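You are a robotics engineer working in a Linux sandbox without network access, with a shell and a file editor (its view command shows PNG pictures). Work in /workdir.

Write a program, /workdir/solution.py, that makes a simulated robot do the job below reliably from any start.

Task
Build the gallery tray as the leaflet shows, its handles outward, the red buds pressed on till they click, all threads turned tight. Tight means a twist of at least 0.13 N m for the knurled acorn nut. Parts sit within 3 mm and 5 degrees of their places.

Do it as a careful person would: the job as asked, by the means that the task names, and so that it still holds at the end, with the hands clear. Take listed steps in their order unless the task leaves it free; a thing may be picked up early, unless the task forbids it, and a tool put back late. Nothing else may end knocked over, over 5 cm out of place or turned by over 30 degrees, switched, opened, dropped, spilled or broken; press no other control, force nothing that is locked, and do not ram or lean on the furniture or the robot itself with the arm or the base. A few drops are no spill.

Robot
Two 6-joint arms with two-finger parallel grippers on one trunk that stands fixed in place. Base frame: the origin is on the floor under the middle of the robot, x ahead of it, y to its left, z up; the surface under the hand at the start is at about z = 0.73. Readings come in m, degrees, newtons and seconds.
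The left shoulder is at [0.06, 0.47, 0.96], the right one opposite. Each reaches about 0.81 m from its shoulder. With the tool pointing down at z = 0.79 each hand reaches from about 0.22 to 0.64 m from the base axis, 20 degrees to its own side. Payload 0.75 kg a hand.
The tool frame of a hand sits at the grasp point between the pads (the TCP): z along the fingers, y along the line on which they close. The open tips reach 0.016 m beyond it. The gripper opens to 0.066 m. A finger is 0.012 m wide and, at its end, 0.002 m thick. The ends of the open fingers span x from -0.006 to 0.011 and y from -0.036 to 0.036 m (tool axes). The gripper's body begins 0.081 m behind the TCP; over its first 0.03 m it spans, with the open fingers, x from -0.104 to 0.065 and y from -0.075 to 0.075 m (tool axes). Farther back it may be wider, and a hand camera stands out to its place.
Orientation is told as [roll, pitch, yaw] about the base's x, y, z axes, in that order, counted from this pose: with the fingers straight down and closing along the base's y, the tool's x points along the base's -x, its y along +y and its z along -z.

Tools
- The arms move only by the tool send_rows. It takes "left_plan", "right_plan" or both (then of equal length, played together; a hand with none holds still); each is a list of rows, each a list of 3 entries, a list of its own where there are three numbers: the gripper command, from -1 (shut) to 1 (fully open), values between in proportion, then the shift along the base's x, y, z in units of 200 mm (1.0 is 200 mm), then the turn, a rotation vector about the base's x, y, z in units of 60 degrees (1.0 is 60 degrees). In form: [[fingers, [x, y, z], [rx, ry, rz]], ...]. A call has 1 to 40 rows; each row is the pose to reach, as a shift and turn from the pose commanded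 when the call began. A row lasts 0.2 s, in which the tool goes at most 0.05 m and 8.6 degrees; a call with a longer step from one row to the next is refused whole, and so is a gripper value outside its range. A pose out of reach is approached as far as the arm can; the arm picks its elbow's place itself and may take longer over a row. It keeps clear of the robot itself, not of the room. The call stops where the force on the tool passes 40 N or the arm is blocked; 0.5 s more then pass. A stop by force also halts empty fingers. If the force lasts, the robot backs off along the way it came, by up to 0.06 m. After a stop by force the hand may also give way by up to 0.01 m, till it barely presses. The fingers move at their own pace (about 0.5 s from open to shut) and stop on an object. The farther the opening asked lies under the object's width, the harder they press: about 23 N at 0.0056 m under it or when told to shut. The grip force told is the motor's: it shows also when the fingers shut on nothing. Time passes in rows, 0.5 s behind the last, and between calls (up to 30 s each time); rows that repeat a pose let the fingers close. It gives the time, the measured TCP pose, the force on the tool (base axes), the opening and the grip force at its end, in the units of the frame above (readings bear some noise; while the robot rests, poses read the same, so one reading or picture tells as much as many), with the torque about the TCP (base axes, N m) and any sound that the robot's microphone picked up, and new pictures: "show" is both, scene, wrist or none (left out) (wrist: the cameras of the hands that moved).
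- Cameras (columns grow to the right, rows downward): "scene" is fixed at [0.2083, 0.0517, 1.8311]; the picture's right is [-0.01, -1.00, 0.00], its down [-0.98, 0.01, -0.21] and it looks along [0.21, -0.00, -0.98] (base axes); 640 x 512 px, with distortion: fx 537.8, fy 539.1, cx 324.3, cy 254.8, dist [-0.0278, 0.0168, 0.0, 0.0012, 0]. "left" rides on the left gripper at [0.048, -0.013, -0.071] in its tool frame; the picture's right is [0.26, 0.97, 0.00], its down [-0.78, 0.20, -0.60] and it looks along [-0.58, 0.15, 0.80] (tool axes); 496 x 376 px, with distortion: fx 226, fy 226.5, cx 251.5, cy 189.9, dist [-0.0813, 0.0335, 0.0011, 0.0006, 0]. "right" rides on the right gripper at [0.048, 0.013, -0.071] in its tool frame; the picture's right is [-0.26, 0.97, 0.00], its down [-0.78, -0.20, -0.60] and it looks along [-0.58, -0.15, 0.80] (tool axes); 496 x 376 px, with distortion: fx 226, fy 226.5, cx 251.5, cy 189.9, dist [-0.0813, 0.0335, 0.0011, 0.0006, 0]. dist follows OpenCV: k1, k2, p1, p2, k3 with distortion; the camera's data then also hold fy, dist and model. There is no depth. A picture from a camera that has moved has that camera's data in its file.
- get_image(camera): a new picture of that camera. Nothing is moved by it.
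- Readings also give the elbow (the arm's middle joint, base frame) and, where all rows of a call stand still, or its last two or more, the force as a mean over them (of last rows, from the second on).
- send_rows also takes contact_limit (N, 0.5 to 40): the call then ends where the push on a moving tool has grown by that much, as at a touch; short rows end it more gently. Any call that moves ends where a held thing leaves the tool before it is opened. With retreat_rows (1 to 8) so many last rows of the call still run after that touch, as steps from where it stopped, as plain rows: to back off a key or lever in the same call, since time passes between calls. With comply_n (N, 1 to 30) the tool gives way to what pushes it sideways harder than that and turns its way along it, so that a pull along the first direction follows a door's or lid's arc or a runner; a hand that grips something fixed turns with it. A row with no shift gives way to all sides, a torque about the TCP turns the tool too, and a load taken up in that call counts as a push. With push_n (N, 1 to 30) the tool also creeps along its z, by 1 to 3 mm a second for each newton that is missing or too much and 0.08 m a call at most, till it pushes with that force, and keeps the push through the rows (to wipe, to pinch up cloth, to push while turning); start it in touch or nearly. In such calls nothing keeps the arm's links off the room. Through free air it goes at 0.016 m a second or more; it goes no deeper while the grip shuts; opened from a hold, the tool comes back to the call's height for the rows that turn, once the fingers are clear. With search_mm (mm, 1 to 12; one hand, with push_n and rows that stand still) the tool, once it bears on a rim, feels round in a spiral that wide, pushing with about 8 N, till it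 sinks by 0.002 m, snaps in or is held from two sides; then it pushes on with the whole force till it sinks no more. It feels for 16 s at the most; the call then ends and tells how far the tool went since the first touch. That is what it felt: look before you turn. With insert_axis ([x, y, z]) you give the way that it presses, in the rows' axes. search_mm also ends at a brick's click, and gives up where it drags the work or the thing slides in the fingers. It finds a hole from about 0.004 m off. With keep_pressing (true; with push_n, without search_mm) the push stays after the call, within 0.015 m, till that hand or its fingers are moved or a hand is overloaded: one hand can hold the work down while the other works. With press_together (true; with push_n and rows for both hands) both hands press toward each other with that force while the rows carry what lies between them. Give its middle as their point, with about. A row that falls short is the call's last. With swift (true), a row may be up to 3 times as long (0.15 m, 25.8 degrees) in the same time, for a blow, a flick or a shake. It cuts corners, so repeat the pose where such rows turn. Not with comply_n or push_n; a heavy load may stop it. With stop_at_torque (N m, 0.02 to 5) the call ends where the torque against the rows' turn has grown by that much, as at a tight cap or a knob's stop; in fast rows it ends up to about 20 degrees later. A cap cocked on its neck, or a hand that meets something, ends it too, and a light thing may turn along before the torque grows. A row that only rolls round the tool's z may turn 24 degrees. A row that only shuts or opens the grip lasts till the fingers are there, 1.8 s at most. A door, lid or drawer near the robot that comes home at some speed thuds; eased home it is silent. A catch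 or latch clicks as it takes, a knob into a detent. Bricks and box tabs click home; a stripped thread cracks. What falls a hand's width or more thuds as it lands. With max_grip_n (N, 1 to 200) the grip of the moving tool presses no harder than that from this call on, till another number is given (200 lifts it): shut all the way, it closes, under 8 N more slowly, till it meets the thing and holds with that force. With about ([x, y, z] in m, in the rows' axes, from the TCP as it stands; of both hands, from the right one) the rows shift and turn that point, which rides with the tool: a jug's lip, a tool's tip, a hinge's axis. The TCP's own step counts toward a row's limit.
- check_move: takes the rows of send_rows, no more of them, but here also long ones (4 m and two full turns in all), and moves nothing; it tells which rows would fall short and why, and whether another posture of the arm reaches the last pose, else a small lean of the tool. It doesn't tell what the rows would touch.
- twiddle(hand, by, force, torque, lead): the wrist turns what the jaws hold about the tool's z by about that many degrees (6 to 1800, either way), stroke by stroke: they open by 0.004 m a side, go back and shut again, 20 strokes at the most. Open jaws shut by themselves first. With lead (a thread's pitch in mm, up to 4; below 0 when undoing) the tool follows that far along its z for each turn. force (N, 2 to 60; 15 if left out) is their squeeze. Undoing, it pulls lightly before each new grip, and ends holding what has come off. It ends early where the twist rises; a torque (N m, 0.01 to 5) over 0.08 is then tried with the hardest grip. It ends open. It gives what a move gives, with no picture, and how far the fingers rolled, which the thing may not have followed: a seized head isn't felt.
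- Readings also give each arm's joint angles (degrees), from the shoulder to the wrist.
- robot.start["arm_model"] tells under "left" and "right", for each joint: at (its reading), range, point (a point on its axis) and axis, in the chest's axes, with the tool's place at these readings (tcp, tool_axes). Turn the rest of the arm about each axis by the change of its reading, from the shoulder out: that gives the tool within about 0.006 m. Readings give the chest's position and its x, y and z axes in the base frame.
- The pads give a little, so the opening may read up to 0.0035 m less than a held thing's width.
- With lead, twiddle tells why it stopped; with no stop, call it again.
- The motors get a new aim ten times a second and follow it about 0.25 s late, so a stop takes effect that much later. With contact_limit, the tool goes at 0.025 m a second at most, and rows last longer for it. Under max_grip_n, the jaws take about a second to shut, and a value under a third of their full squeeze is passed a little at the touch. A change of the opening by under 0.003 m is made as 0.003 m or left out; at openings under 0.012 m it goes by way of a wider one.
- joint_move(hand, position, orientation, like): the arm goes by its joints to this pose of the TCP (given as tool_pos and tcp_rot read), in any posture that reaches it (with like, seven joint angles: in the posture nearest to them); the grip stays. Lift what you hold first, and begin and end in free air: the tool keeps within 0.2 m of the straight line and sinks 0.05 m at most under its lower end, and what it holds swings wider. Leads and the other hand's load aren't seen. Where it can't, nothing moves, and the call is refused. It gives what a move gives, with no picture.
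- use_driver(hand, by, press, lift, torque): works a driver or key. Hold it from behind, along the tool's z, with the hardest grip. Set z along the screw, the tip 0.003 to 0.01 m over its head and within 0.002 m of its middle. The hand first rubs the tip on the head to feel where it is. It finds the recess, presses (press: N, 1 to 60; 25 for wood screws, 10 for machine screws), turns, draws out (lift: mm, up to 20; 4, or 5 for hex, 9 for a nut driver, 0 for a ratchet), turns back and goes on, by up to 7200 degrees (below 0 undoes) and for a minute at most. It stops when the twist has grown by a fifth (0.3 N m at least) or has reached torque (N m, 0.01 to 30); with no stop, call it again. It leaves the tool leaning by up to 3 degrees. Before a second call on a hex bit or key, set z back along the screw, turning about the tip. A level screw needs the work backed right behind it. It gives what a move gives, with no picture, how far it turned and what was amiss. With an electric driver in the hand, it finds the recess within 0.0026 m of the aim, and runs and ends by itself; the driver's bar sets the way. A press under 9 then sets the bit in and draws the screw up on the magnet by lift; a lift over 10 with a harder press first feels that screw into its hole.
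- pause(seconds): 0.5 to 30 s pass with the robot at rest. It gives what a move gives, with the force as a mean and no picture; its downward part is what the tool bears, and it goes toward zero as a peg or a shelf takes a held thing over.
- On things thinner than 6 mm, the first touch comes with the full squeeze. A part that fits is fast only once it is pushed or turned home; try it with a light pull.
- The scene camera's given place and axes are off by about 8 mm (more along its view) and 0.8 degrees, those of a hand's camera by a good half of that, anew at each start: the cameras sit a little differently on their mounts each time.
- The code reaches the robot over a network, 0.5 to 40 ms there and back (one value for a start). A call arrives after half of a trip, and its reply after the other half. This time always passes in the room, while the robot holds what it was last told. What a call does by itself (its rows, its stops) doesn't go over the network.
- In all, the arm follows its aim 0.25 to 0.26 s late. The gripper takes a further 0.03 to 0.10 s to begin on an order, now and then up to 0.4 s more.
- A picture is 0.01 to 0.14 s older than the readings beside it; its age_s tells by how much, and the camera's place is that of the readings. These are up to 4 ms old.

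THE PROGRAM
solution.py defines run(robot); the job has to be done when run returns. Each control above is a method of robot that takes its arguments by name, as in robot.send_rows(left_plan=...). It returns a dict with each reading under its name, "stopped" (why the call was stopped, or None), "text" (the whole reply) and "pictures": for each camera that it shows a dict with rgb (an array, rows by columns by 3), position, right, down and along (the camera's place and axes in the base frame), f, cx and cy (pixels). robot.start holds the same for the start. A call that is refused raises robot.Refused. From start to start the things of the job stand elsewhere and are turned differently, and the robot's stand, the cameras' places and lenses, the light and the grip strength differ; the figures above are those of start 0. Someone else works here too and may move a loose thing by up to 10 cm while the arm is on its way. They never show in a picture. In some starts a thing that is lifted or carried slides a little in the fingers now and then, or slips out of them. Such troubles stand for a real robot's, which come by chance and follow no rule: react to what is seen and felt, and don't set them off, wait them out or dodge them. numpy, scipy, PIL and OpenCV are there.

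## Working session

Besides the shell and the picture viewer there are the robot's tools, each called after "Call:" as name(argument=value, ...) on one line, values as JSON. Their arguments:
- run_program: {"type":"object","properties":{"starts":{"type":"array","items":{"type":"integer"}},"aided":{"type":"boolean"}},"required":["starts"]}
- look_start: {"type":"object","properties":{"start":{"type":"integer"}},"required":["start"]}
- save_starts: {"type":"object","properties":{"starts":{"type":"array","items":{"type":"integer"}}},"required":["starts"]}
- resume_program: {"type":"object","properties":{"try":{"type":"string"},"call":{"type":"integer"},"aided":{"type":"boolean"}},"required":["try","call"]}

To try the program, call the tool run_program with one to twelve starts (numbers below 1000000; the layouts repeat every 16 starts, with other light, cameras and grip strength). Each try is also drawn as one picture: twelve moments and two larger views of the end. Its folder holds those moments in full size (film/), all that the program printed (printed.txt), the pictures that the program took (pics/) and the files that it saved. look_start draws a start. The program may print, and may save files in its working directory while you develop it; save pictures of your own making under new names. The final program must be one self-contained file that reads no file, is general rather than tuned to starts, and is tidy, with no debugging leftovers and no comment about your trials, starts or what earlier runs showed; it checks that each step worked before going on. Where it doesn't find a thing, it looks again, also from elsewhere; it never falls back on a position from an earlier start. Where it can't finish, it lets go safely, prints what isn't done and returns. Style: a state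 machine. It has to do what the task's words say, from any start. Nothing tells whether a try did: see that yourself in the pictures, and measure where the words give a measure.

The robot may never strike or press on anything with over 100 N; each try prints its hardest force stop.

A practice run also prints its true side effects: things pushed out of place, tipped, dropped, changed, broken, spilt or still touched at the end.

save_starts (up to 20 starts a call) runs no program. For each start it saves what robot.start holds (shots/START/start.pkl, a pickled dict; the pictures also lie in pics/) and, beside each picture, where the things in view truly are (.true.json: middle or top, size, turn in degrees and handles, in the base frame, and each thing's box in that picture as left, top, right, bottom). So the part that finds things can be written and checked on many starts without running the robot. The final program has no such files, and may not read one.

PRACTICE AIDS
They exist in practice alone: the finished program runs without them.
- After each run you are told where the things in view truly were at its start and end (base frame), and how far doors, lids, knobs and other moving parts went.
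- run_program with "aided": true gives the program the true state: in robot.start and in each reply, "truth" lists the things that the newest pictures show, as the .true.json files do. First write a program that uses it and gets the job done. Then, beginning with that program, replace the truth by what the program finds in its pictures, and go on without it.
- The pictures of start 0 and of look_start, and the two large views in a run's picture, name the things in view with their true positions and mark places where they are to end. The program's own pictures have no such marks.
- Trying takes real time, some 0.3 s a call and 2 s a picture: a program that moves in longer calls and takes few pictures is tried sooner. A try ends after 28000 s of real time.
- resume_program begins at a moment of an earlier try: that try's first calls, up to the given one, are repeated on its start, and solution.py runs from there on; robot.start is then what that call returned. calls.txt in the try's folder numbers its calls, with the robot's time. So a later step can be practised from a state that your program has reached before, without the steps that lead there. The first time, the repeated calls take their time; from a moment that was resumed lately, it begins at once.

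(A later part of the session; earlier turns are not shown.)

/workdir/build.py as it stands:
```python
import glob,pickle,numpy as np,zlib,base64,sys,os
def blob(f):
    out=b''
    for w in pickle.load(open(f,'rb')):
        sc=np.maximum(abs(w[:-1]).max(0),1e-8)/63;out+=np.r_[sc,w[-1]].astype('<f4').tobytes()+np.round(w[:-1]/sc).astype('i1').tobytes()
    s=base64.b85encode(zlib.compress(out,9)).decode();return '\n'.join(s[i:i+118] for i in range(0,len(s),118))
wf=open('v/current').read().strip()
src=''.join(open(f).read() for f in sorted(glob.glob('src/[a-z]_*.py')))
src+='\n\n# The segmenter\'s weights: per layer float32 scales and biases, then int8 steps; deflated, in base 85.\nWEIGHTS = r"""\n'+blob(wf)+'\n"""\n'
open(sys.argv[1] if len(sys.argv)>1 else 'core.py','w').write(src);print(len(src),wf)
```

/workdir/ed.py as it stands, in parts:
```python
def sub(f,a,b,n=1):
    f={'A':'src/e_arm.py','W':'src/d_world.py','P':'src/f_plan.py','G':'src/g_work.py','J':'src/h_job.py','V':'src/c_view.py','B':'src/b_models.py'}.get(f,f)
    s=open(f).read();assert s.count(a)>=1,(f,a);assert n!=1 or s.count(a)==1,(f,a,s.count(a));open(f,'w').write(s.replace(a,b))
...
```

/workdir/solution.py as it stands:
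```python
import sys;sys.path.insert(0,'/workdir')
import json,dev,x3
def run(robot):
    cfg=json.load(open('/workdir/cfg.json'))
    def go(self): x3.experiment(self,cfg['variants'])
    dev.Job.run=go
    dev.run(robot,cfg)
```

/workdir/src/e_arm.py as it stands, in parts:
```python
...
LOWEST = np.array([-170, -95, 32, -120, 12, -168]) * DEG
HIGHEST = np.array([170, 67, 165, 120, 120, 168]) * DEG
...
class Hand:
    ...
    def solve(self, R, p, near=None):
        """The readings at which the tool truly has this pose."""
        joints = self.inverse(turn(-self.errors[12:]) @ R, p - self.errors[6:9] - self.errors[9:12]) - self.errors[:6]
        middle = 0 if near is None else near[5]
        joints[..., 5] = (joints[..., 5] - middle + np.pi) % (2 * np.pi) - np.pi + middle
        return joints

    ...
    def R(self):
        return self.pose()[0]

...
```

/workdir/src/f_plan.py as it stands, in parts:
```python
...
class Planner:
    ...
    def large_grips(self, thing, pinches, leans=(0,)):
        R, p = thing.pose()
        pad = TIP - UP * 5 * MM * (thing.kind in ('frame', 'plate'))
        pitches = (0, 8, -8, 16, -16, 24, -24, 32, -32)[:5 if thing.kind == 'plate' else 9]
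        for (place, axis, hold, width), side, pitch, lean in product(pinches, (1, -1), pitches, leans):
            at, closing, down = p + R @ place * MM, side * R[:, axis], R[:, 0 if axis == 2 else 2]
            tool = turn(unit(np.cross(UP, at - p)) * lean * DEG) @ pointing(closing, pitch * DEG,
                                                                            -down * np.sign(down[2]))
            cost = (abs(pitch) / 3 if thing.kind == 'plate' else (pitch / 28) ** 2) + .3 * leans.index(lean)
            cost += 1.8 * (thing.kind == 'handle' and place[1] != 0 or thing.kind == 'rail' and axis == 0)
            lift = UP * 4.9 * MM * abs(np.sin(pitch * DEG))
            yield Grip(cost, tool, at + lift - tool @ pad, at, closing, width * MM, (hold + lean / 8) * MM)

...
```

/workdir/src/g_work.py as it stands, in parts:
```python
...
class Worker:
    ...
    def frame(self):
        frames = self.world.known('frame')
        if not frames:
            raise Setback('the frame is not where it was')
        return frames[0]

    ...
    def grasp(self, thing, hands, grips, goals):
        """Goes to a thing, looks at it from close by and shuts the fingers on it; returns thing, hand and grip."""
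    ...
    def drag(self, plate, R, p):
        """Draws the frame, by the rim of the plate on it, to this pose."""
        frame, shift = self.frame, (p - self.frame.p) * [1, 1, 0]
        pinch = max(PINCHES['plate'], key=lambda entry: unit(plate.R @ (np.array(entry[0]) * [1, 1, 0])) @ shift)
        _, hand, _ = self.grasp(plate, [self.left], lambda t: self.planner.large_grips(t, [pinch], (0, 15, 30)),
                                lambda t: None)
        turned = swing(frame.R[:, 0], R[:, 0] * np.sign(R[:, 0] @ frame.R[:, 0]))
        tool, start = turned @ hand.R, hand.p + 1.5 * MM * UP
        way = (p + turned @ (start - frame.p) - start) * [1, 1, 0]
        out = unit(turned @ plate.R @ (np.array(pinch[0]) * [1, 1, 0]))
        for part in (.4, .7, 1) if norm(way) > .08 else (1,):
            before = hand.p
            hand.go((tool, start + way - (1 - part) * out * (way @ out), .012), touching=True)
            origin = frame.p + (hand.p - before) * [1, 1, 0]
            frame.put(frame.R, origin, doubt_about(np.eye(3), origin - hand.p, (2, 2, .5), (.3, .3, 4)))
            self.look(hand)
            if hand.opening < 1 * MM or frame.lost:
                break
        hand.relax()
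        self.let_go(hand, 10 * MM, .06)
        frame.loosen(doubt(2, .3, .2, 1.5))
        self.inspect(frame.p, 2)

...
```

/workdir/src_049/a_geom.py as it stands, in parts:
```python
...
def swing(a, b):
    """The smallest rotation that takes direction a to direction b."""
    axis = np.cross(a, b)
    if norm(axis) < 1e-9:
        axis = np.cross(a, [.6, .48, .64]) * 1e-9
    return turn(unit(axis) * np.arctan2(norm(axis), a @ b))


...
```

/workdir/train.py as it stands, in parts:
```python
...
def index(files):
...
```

```bash
cd /workdir; sed -n 266,325p src/f_plan.py; sed -n 1,260p src/e_arm.py
```

```text
        R, p = handle.pose()
        sites = [(LOOP_APEX, unit(np.cross(UP, R[:, 1])), 1.5 * upright(handle), 15)]
        sites += [(leg, level(heading(R[:, 1])), 2, 42) for leg in LOOP_LEGS]
        for (site, across, dearer, slant), side in product(sites, (1, -1)):
            at = p + R @ site * MM
            depth = np.clip(at[2] - self.world.floor_at(at) - 1 * MM, 3.5 * MM, 8 * MM)
            for pitch, lean in product(np.linspace(-slant, slant, 2 * (slant // 14) + 1),
                                       (0, 12, -12, 24, -24)[:5 if depth > 7 * MM else 3]):
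                tool = turn(np.cross(across, UP) * lean * DEG) @ pointing(side * across, pitch * DEG)
                cost = dearer + (pitch / slant) ** 2 * .6 + (lean / 20) ** 2
                yield Grip(cost, tool, at - tool @ (TIP - depth * UP), at, tool[:, 1], 19 * MM, 8.5 * MM)

    def handle_grips(self, handle, mounting):
        across, _, up = handle.R[2]
        if up > .8 and abs(across) < .25:
            pinches = PINCHES['handle']
        elif mounting or up > -.8 and abs(across) < .8:
            pinches = []
        else:
            pinches = PINCHES['handle upside down' if up < -.8 else 'handle on edge']
        return [*self.large_grips(handle, pinches), *(() if mounting else self.loop_grips(handle))]

    def grips(self, thing, mounting):
        if thing.kind in RADIUS:
            return self.small_grips(thing, mounting)
        if thing.kind == 'handle':
            return self.handle_grips(thing, mounting)
        sides = 4 if thing.kind == 'rail' and not mounting else 2
        leans = LEANS[thing.kind][:1 if tilt_of(thing.R) < 4 * DEG else 3]
        return self.large_grips(thing, PINCHES[thing.kind][:sides], leans)

    def best_pick(self, thing, hands, grips, goals):
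        """The cheapest (cost, hand, grip) that can take the thing and bring it to one of the goals, or None."""
        obstacles, grips = self.obstacles(thing), list(grips)
        if not grips:
            return None
        Rs, ps = np.array([g.R for g in grips]), np.array([g.p for g in grips])
        variety = sum(.8 * ((Rs * R).sum((1, 2)) > 1 + 2 * np.cos(25 * DEG)) for R in thing.spurned)
        options = [(cost + grip.cost, hand, grip) for hand in hands for cost, grip in zip(
            hand.effort(Rs, ps, hand.joints) + hand.effort(Rs, ps + .1 * UP) / 2 + variety, grips) if cost < np.inf]
        best, least = (np.inf,), goals.least if goals else 0
        wanted = ASTRIDE if thing.kind == 'plate' and not thing.parent and thing.p[2] > MAT_TOP + .02 else 6 * MM
        for cost, hand, grip in sorted(options, key=lambda option: option[0]):
            if cost + least >= best[0]:
                break
            grip = self.off_the_floor(grip._replace(cost=cost))
            grip = self.with_entry(grip, obstacles.points) if thing.kind in MIDDLE else grip
            cost = grip.cost + self.crowding(grip.R, grip.p, grip.width, obstacles.points, wanted)
            start = hand.solve(grip.R, grip.p)
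            if thing.kind == 'frame':
                cost += max(72 - hand.solve(grip.R, grip.p + .06 * UP)[2] / DEG, 0) / 14
                cost += 10 * norm(self.haul(hand, thing.p))
                corners = thing.cloud()[abs(CLOUDS['frame'][:, 0]) > .1]
                cost += 200 * max(6 * MM - gripper_gap((corners - grip.p) @ grip.R, grip.width), 0)
            if thing.kind == 'handle':
                by_loop = (grip.pad - thing.p) @ thing.R[:, 2] > 10 * MM
                rest = thing.cloud()[(CLOUDS['handle'][:, 2] > 10 * MM) != by_loop]
                cost += 600 * max(2 * MM - gripper_gap((rest - grip.p) @ grip.R, grip.width), 0)
            if cost + least < best[0]:
                if goals:


# ---------------------------------------------------------------- the arms

LINKS = np.array([[0, 0, 0], [.0595, 0, .3], [0, 0, .2], [0, 0, .1], [0, 0, .1048], [0, 0, .095]])
LOWEST = np.array([-170, -95, 32, -120, 12, -168]) * DEG
HIGHEST = np.array([170, 67, 165, 120, 120, 168]) * DEG
DOWN = np.diag([-1., 1., -1.])
WIDE_OPEN = .066
WRIST_JUMP = .38 * DEG
YIELDING = np.array([1, 1, 1, 3, 3, 3])
# Points of the gripper (tool axes), each with the least x at which the robot lets it come near its trunk.
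GUARDED = np.array([(0, 45, -86, 225), (0, -45, -86, 225), (31, 0, -85, 225), (0, 0, -139, 255), (0, 0, 0, 243),
                    (-100, 25, -90, 190), (-100, -25, -90, 190), (-104, 0, -130, 197)]) * MM


class Setback(Exception):
    """A step didn't work out; the state machine goes on from what it then sees."""


class Stuck(Exception):
    """The job can't be finished."""


def camera_pose(picture):
    left, _, right = np.linalg.svd(np.c_[picture['right'], picture['down'], picture['along']])
    return left @ right, np.array(picture['position'])


class Hand:
    """An arm with its gripper and camera. Poses are true ones: the joints' readings plus the learnt errors."""

    def __init__(self, robot, world, side):
        self.robot, self.world, self.side, self.sign = robot, world, side, -1 if side == 'left' else 1
        self.shoulder = np.array([.06, -self.sign * .47, .96])
        self.slots, self.errors = world.take_slots(15), np.zeros(15)
        self.lost, self.grip, self.fingers, self.clicks = False, 1., [], 0
        self.held, self.hold, self.caught, self.taken_from, self.picked_at = None, 0., False, None, None
        self.sag, self.unladen, self.laden, self.moves, self.adrift = np.zeros(6), np.zeros(6), False, 0, True
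        self.read(robot.start)
        self.aim, self.last_look = self.chain(self.joints)[:2], self.joints
        self.wander = np.array([.6 * MM] * 3 + [.2 * DEG] * 3) ** 2
        world.covariance[self.slots, self.slots] = np.r_[(np.array([1.5, .4, .55, 2.8, 1.8, 2.6]) * DEG) ** 2,
                                                         (np.array([6, 2.5, 2]) * MM) ** 2, self.wander]
        self.joints = self.inverse(DOWN, np.array([.52, -self.sign * .3, .8]))
        world.measure(self.jacobian()[:3], np.diag((np.array([1.5, 2.5, 1.5]) * MM) ** -2), np.zeros(3))
        self.read(robot.start)
        self.camera = Thing(world, 'camera', *camera_pose(robot.start['pictures'][side]), doubt(4, 4, .4, .4), self)
        self.mount = self.camera.own_R, self.camera.own_p
        self.fingers = [Thing(world, 'finger' + end, *self.pose(), np.zeros((6, 6)), self) for end in '+-']
        world.hands.append(self)
        self.read(robot.start)

    def chain(self, joints):
        """The tool's axes and place by the readings alone, and each joint's axis and place."""
        R, p, axes, places = np.eye(3), self.shoulder, [], []
        for angle, axis, link in zip(joints, 'zyyzyz', LINKS):
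            axes.append(R[:, 2] * self.sign if axis == 'z' else R[:, 1])
            places.append(p)
            R = R @ (rot_z(self.sign * angle) if axis == 'z' else rot_y(angle))
            p = p + R @ link
        return R, p, np.array(axes), np.array(places)

    def inverse(self, R, p):
        """The joints' angles for one pose or a stack of them."""
        x, y, z = np.moveaxis(p - (LINKS[4, 2] + LINKS[5, 2]) * R[..., 2] - self.shoulder, -1, 0)
        far, upper, fore = np.sqrt(x * x + y * y + z * z), norm(LINKS[1]), LINKS[2, 2] + LINKS[3, 2]
        swivel, lean = np.arctan2(y, x), np.arctan2(np.hypot(x, y), z)
        first = lean - np.arccos(np.minimum((upper ** 2 + far ** 2 - fore ** 2) / (2 * upper * far), 1))
        second = lean + np.arccos(np.minimum((fore ** 2 + far ** 2 - upper ** 2) / (2 * fore * far), 1))
        first = first - np.arctan2(LINKS[1, 0], LINKS[1, 2])
        along = np.stack([np.sin(second) * np.cos(swivel), np.sin(second) * np.sin(swivel), np.cos(second)], -1)
        across = np.stack([-np.sin(swivel), np.cos(swivel), 0 * swivel], -1)
        W = np.stack([np.cross(across, along), across, along], -2) @ R
        twist, roll = np.arctan2(W[..., 1, 2], W[..., 0, 2]), np.arctan2(W[..., 2, 1], -W[..., 2, 0])
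        return np.stack([self.sign * swivel, first, second - first, self.sign * twist,
                         np.arccos(np.clip(W[..., 2, 2], -1, 1)), self.sign * roll], -1)

    def solve(self, R, p, near=None):
        """The readings at which the tool truly has this pose."""
        joints = self.inverse(turn(-self.errors[12:]) @ R, p - self.errors[6:9] - self.errors[9:12]) - self.errors[:6]
        middle = 0 if near is None else near[5]
        joints[..., 5] = (joints[..., 5] - middle + np.pi) % (2 * np.pi) - np.pi + middle
        return joints

    def above(self, R, p, height):
        """The pose at a height over p, drawn toward the shoulder as far as the elbow needs that."""
        places = np.r_[p[:2], height] + np.outer(np.arange(50) * 3 * MM, unit((self.shoulder - p) * [1, 1, 0]))
        return R, places[np.argmax(self.solve(R, places)[:, 2] > LOWEST[2] - 6 * DEG)]

    def room_from_trunk(self, joints):
        """For a stack of readings, how far the gripper stays from where the robot won't let it go."""
        R, p = np.eye(3), self.shoulder
        for angles, axis, link in zip(joints.T, 'zyyzyz', LINKS):
            R = R @ Rotation.from_rotvec(np.outer(angles, (0, 0, self.sign) if axis == 'z' else (0, 1, 0))).as_matrix()
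            p = p + R @ link
        x, _, z = (p[:, None] + GUARDED[:, :3] @ R.transpose(0, 2, 1)).T
        return (x.T + .55 * np.maximum(z.T - .866, 0) - GUARDED[:, 3]).min(1)

    def effort(self, R, p, start=None):
        """The cost of poses: for joints near their limits, for nearness to the trunk and for the way from start."""
        joints = self.solve(R, p)
        ease = np.array(np.minimum(joints - LOWEST, HIGHEST - joints).min(-1) / (14 * DEG))
        near = (ease > 0) & (p[..., 0] - np.maximum(R[..., 0, :], 0) @ [.05, 0, .14] < .32)
        if near.any():
            ease[near] = np.minimum(ease[near], self.room_from_trunk(joints[near]) / (15 * MM))
        way = 0 if start is None else .12 * abs(joints - start).max(-1)
        return np.where(ease > 0, .5 * np.maximum(1 - ease, 0) + way, np.inf)

    def pose(self):
        R, p = self.chain(self.joints + self.errors[:6])[:2]
        return turn(self.errors[12:]) @ R, p + self.errors[6:9] + self.errors[9:12]

    @property
    def R(self):
        return self.pose()[0]

    @property
    def p(self):
        return self.pose()[1]

    def jacobian(self):
        _, p, axes, places = self.chain(self.joints + self.errors[:6])
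        J = np.zeros((6, len(self.world.covariance)))
        J[:, self.slots] = np.c_[np.r_[np.cross(axes, p - places).T, axes.T], np.eye(6)[:, :3], np.eye(6)]
        return J

    def correct(self, change):
        self.errors += change

    def forget_posture(self, kept):
        """Lets the part of the error that goes with posture and load fade."""
        slots, covariance = self.slots[9:], self.world.covariance
        self.errors[9:] *= kept
        covariance[slots] *= kept
        covariance[:, slots] *= kept
        covariance[slots, slots] += (1 - kept ** 2) * self.wander

    def stand_at(self, joints, opening):
        moved = norm((joints - self.last_look) * [1, 1, 1, .6, .6, .25])
        self.forget_posture(np.exp(-(moved / .45) ** 2 - moved / 2))
        self.last_look = joints
        self.set_readings(joints, opening)

    def set_readings(self, joints, opening):
        self.joints, self.opening = joints, opening
        for finger_, end in zip(self.fingers, (1, -1)):
            finger_.own_p = np.array([0, end * opening / 2, 0])

    def read(self, reply):
        name = self.side + '_'
        R = Rotation.from_euler('xyz', reply[name + 'tcp_rot'], degrees=True).as_matrix() @ DOWN
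        self.set_readings(np.delete(reply[name + 'joint angles'], 2) * DEG, reply[name + 'opening'])
        self.sharpen(R, np.array(reply[name + 'tool_pos']))
        self.twist = -(reply[name + 'wrist_torque'] @ R[:, 2])
        self.listen(reply)

    def listen(self, reply):
        self.clicks += 'snap' in reply.get('text', '')

    def read_camera(self, picture):
        R, p = camera_pose(picture)
        R = R @ self.mount[0].T
        self.sharpen(R, p - R @ self.mount[1])

    def sharpen(self, R, p):
        """Refines the joints' angles by the tool's pose, which is told more finely."""
        rough_R, rough_p, axes, places = self.chain(self.joints)
        J = np.r_[np.cross(axes, rough_p - places).T / (.1 * MM), axes.T / (.06 * DEG), np.eye(6) / (.08 * DEG)]
        miss = np.r_[(p - rough_p) / (.1 * MM), turn_of(R @ rough_R.T) / (.06 * DEG), [0] * 6]
        self.joints = self.joints + np.linalg.lstsq(J, miss, rcond=None)[0]

    def send(self, rows, aim):
        try:
            reply = self.robot.send_rows(**{self.side + '_plan': rows})
        except self.robot.Refused as refusal:
            raise Setback(f'a move was refused: {refusal}')
        self.read(reply)
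        self.aim = aim
        if reply['stopped']:
            self.aim, self.adrift = self.chain(self.joints)[:2], True
            raise Setback(reply['stopped'])

    def command(self, R, p):
        """Moves by the joints, after which the commanded pose is known; rows only add to it, and a stop upsets it."""
        angles = Rotation.from_matrix(R @ DOWN).as_euler('xyz', degrees=True)
        posture = np.insert(self.inverse(R, p) / DEG, 2, 0)
        try:
            reply = self.robot.joint_move(hand=self.side, position=p.tolist(), orientation=angles.tolist(),
                                          like=posture.tolist())
        except self.robot.Refused:
            return
        self.read(reply)
        self.aim, self.adrift = (self.chain(self.joints)[:2], True) if reply['stopped'] else ((R, p), False)
        if not self.laden:
            self.sag, self.moves = np.zeros(6), 1

    def slackness(self, joints):
        """How far each joint comes to rest past its aim under its load, and the play that its friction leaves it."""
        _, p, axes, places = self.chain(joints)
        elbow, wrist, tool = ((np.cross(UP, point - places) * axes).sum(1) for point in (places[2], places[4], p))
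        levers = .35 * elbow * (np.arange(6) == 1) + .35 * wrist + .3 * tool
        return self.sag + 3 * DEG * levers, np.array([.33, .2 + 1.4 * abs(levers[1]), .45, .1, .08, .33]) * DEG

    def follow(self, path, touching):
        """Plays a path of joint readings, each joint led by its sag and play; learns the sag unless touching."""
        sag, play = self.slackness(self.joints)
        lead = self.inverse(*self.aim) + sag - self.joints
        lead = np.clip(((lead + np.pi) % (2 * np.pi) - np.pi) / play, -1, 1)
        aims, last = [], len(path) - 1
        for index in range(last):
            ahead = path[min(index + 3, last)] - path[max(min(index, last - 3), 0)]
            lead = np.where(abs(ahead) > np.array([.03, .04, .05, .08, .06, .1]) * DEG, np.sign(ahead), lead / 2)
            sag, play = self.slackness(path[index + 1])
            aims.append(path[index + 1] - sag + lead * play)
        poses = [self.chain(joints)[:2] for joints in aims]
        while poses:
            (R0, p0), rows = self.aim, []
            R, p = R0, p0
            while poses and len(rows) < 40 and (not rows or norm(rows[-1][2]) < 2.7):
                step, (R, p) = (R, p), poses[0]
                part = min(1, .048 / max(norm(p - step[1]), 1e-9), 8.4 * DEG / max(norm(turn_of(R @ step[0].T)), 1e-9))
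                if part < 1:
                    R, p = turn(turn_of(R @ step[0].T) * part) @ step[0], step[1] + (p - step[1]) * part
                else:
                    poses.pop(0)
                rows.append([self.grip, ((p - p0) / .2).tolist(), (turn_of(R @ R0.T) / (60 * DEG)).tolist()])
            self.send(rows, (R, p))
        if not touching and not self.adrift:
            self.learn_sag(self.joints - aims[-1] - sag, lead, play)

    def learn_sag(self, excess, lead, play):
        """Takes in how far the joints rest off their aims; too much means that the commanded pose isn't as thought."""
        led, most = abs(lead) == 1, (4 if self.laden else 1.2) * DEG
        change = excess + np.where(led, lead * play, -np.clip(excess, -1.2 * play - .1 * DEG, 1.2 * play + .1 * DEG))
        if self.moves > 5 and not self.laden and abs((self.sag + change) * [1, 1, 1, .5, 1, .5]).max() > .7 * DEG:
            self.adrift = True
            return
        self.moves += 1
        if abs(change).max() < 1.3 * most:
            self.sag = np.clip(self.sag + change / np.where(led, min(self.moves, 3), 1), -most, most)

    def change_load(self, laden):
        """Has the sag learnt anew: a heavy part was taken up or put down."""
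        if laden != self.laden:
            self.sag, self.unladen = self.sag if laden else self.unladen, self.sag
        self.laden, self.moves = laden, int(not laden)

    def leg(self, start, R, p, pace, straight=True):
        """The joint readings, row by row (pace: m a row), from start to a pose. A heavy part is kept from tipping."""
        goal = self.solve(R, p, start if straight and norm(turn_of(self.chain(start)[0] @ R.T)) < .3 else None)
        if min((goal - LOWEST).min(), (HIGHEST - goal).min()) < -9 * DEG:
            raise Setback('a pose is out of reach')
        (first_R, first), (last_R, last) = self.chain(start)[:2], self.chain(goal)[:2]

        def between(part):
            joints = start + (goal - start) * part
            turned, curved = self.chain(joints)[:2]
            if self.laden:
                turned = swing(turned @ unit(first_R[2] + (last_R[2] - first_R[2]) * part), UP) @ turned
```

```bash
cd /workdir; for f in runs/*/trace.txt; do awk -v f=$f '/ drag \[/{d=1} d&&/go l.*op1[46]\.0/{q=$0} d&&/fingers \[\] ->/{n=split(q,a,"q "); print f, $NF, a[n]; d=0}' $f; done | tail -40; grep -h "draw" runs/*/printed.txt | sort | uniq -c
```

```text
runs/032_start17/trace.txt 4.8 
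runs/032_start22/trace.txt 2.7 
runs/032_start25/trace.txt 5.0 
runs/035_start37/trace.txt 4.2 
runs/035_start37/trace.txt 0.0 
runs/035_start37/trace.txt 0.0 [  2  26 106 -12  42 141]
runs/035_start38/trace.txt 2.6 
runs/035_start39/trace.txt 5.0 
runs/035_start40/trace.txt 4.1 
runs/035_start41/trace.txt 5.0 
runs/035_start42/trace.txt 2.7 
runs/038_start43/trace.txt 4.8 
runs/038_start45/trace.txt 2.6 
runs/038_start46/trace.txt 2.6 
runs/038_start47/trace.txt 2.6 
runs/038_start51/trace.txt 2.8 
runs/038_start53/trace.txt 2.7 
runs/040_start55/trace.txt 5.3 
runs/040_start56/trace.txt 4.9 
runs/040_start57/trace.txt 4.8 
runs/040_start58/trace.txt 2.6 
runs/040_start59/trace.txt 4.8 
runs/040_start61/trace.txt 2.7 
runs/040_start62/trace.txt 2.7 
runs/040_start64/trace.txt 4.8 
runs/040_start65/trace.txt 4.9 
runs/040_start66/trace.txt 2.5 
runs/040_start67/trace.txt 2.6 
runs/041_start63/trace.txt 4.7 [25 50 64 18 61 16]
runs/042_start68/trace.txt 2.7 
runs/042_start70/trace.txt 2.6 
runs/042_start71/trace.txt 5.1 
runs/042_start72/trace.txt 5.0 
runs/042_start73/trace.txt 4.6 
runs/042_start74/trace.txt 2.6 
runs/042_start76/trace.txt 2.6 
runs/042_start77/trace.txt 2.8 
runs/042_start78/trace.txt 2.6 
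runs/042_start79/trace.txt 4.8 
runs/044_start87/trace.txt 5.1 
      1 Setback in step "draw": stopped in row 4 (left hand): the force on the tool passed its limit at 49 N (the readings are from after the stop); the commanded pose is now the measured one.
      1 Setback in step "draw": the baluster is not where it was.
      3 Setback in step "draw": the bud is not where it was.
      2 Setback in step "draw": the fingers did not close on the plate.
      1 Setback in step "draw": the handle is not where it was.
      5 Setback in step "draw": there is no way to take the baluster.
     16 Setback in step "draw": there is no way to take the plate.
      1 state draw calls 1206 sim 1833s real 3618s cpu 131s setbacks 26
      1 state draw calls 599 sim 894s real 2073s cpu 75s setbacks 15
      1 state draw calls 754 sim 1141s real 2844s cpu 74s setbacks 12
      1 surv@0 make@28 plat@28 draw@108 draw@128 balu@128 balu@137 balu@157 balu@178 balu@196 balu@216 balu@257 balu@263 balu@285 rail@285 rail@301 rail@319 rail@336 rail@373 balu@385 rail@385
```

```bash
cd /workdir; cat > /tmp/e1.py <<'EOF'
from ed import *
sub(P,"""        pitches = (0, 8, -8, 16, -16, 24, -24, 32, -32)[:5 if thing.kind == 'plate' else 9]
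        for (place, axis, hold, width), side, pitch, lean in product(pinches, (1, -1), pitches, leans):""",
"""        pitches = (0, 8, -8, 16, -16, 24, -24, 32, -32)[:5 if thing.kind == 'plate' else 9]
        free_pitch = 28 if thing.kind != 'plate' else 12 if thing.parent else 4.9
        for (place, axis, hold, width), side, pitch, lean in product(pinches, (1, -1), pitches, leans):""")
sub(P,"cost = (abs(pitch) / 3 if thing.kind == 'plate' else (pitch / 28) ** 2) + .3 * leans.index(lean)",
"cost = (pitch / free_pitch) ** 2 + .3 * leans.index(lean)")
sub(G,"""        _, hand, _ = self.grasp(plate, [self.left], lambda t: self.planner.large_grips(t, [pinch], (0, 15, 30)),
                                lambda t: None)
        turned = swing(frame.R[:, 0], R[:, 0] * np.sign(R[:, 0] @ frame.R[:, 0]))
""","""
        def turn_left():
            return swing(frame.R[:, 0], R[:, 0] * np.sign(R[:, 0] @ frame.R[:, 0]))

        def grips(thing):
            for grip in self.planner.large_grips(thing, [pinch], (0, 15, 30)):
                start = hand.solve(grip.R, grip.p)
                end = hand.solve(turn_left() @ grip.R, p + turn_left() @ (grip.p - frame.p), start)
                yield grip._replace(cost=grip.cost + 20 * max(np.maximum(LOWEST - end, end - HIGHEST).max(), 0))

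        self.grasp(plate, [hand], grips, lambda t: None)
        turned = turn_left()
""")
sub(G,"frame, shift = self.frame, (p - self.frame.p) * [1, 1, 0]\n","hand, frame, shift = self.left, self.frame, (p - self.frame.p) * [1, 1, 0]\n")
EOF
python /tmp/e1.py; sed -i 's/turn_left/slewing/g' src/g_work.py; python build.py; grep -n "def drag" -A 22 src/g_work.py; time ./mall.sh 23 24
```

```text
458040 v/w9.pkl
343:    def drag(self, plate, R, p):
344-        """Draws the frame, by the rim of the plate on it, to this pose."""
345-        hand, frame, shift = self.left, self.frame, (p - self.frame.p) * [1, 1, 0]
346-        pinch = max(PINCHES['plate'], key=lambda entry: unit(plate.R @ (np.array(entry[0]) * [1, 1, 0])) @ shift)
347-
348-        def slewing():
349-            return swing(frame.R[:, 0], R[:, 0] * np.sign(R[:, 0] @ frame.R[:, 0]))
350-
351-        def grips(thing):
352-            for grip in self.planner.large_grips(thing, [pinch], (0, 15, 30)):
353-                start = hand.solve(grip.R, grip.p)
354-                end = hand.solve(slewing() @ grip.R, p + slewing() @ (grip.p - frame.p), start)
355-                yield grip._replace(cost=grip.cost + 20 * max(np.maximum(LOWEST - end, end - HIGHEST).max(), 0))
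356-
357-        self.grasp(plate, [hand], grips, lambda t: None)
358-        turned = slewing()
359-        tool, start = turned @ hand.R, hand.p + 1.5 * MM * UP
360-        way = (p + turned @ (start - frame.p) - start) * [1, 1, 0]
361-        out = unit(turned @ plate.R @ (np.array(pinch[0]) * [1, 1, 0]))
362-        for part in (.4, .7, 1) if norm(way) > .08 else (1,):
363-            before = hand.p
364-            hand.go((tool, start + way - (1 - part) * out * (way @ out), .012), touching=True)
365-            origin = frame.p + (hand.p - before) * [1, 1, 0]
# 23
  MOCK 315 hand in floor -0.007658630598635696
  MOCK 806 hand in floor -0.003529126753342493
  MOCK 905 left hits bud -2.4
  MOCK 906 left hits bud -1.2
state done calls 920 sim 1354s real 101s cpu 98s setbacks 0
# 24
  MOCK 288 hand in floor -0.0049524923105095375
  MOCK 775 hand in floor -0.00217787014089188
state done calls 885 sim 1287s real 87s cpu 86s setbacks 0
real	1m41.752s
user	3m3.902s
sys	0m1.129s
```

```bash
cd /workdir; awk 'length>120{print FILENAME": "FNR": "length}' src/*.py; python build.py solution.py; cp solution.py sol_056.py; cp -r src src_056; python -c "import solution; print('ok')"; python -m pyflakes solution.py 2>&1 | head
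```

```text
458040 v/w9.pkl
ok
python3.13: No module named pyflakes
```

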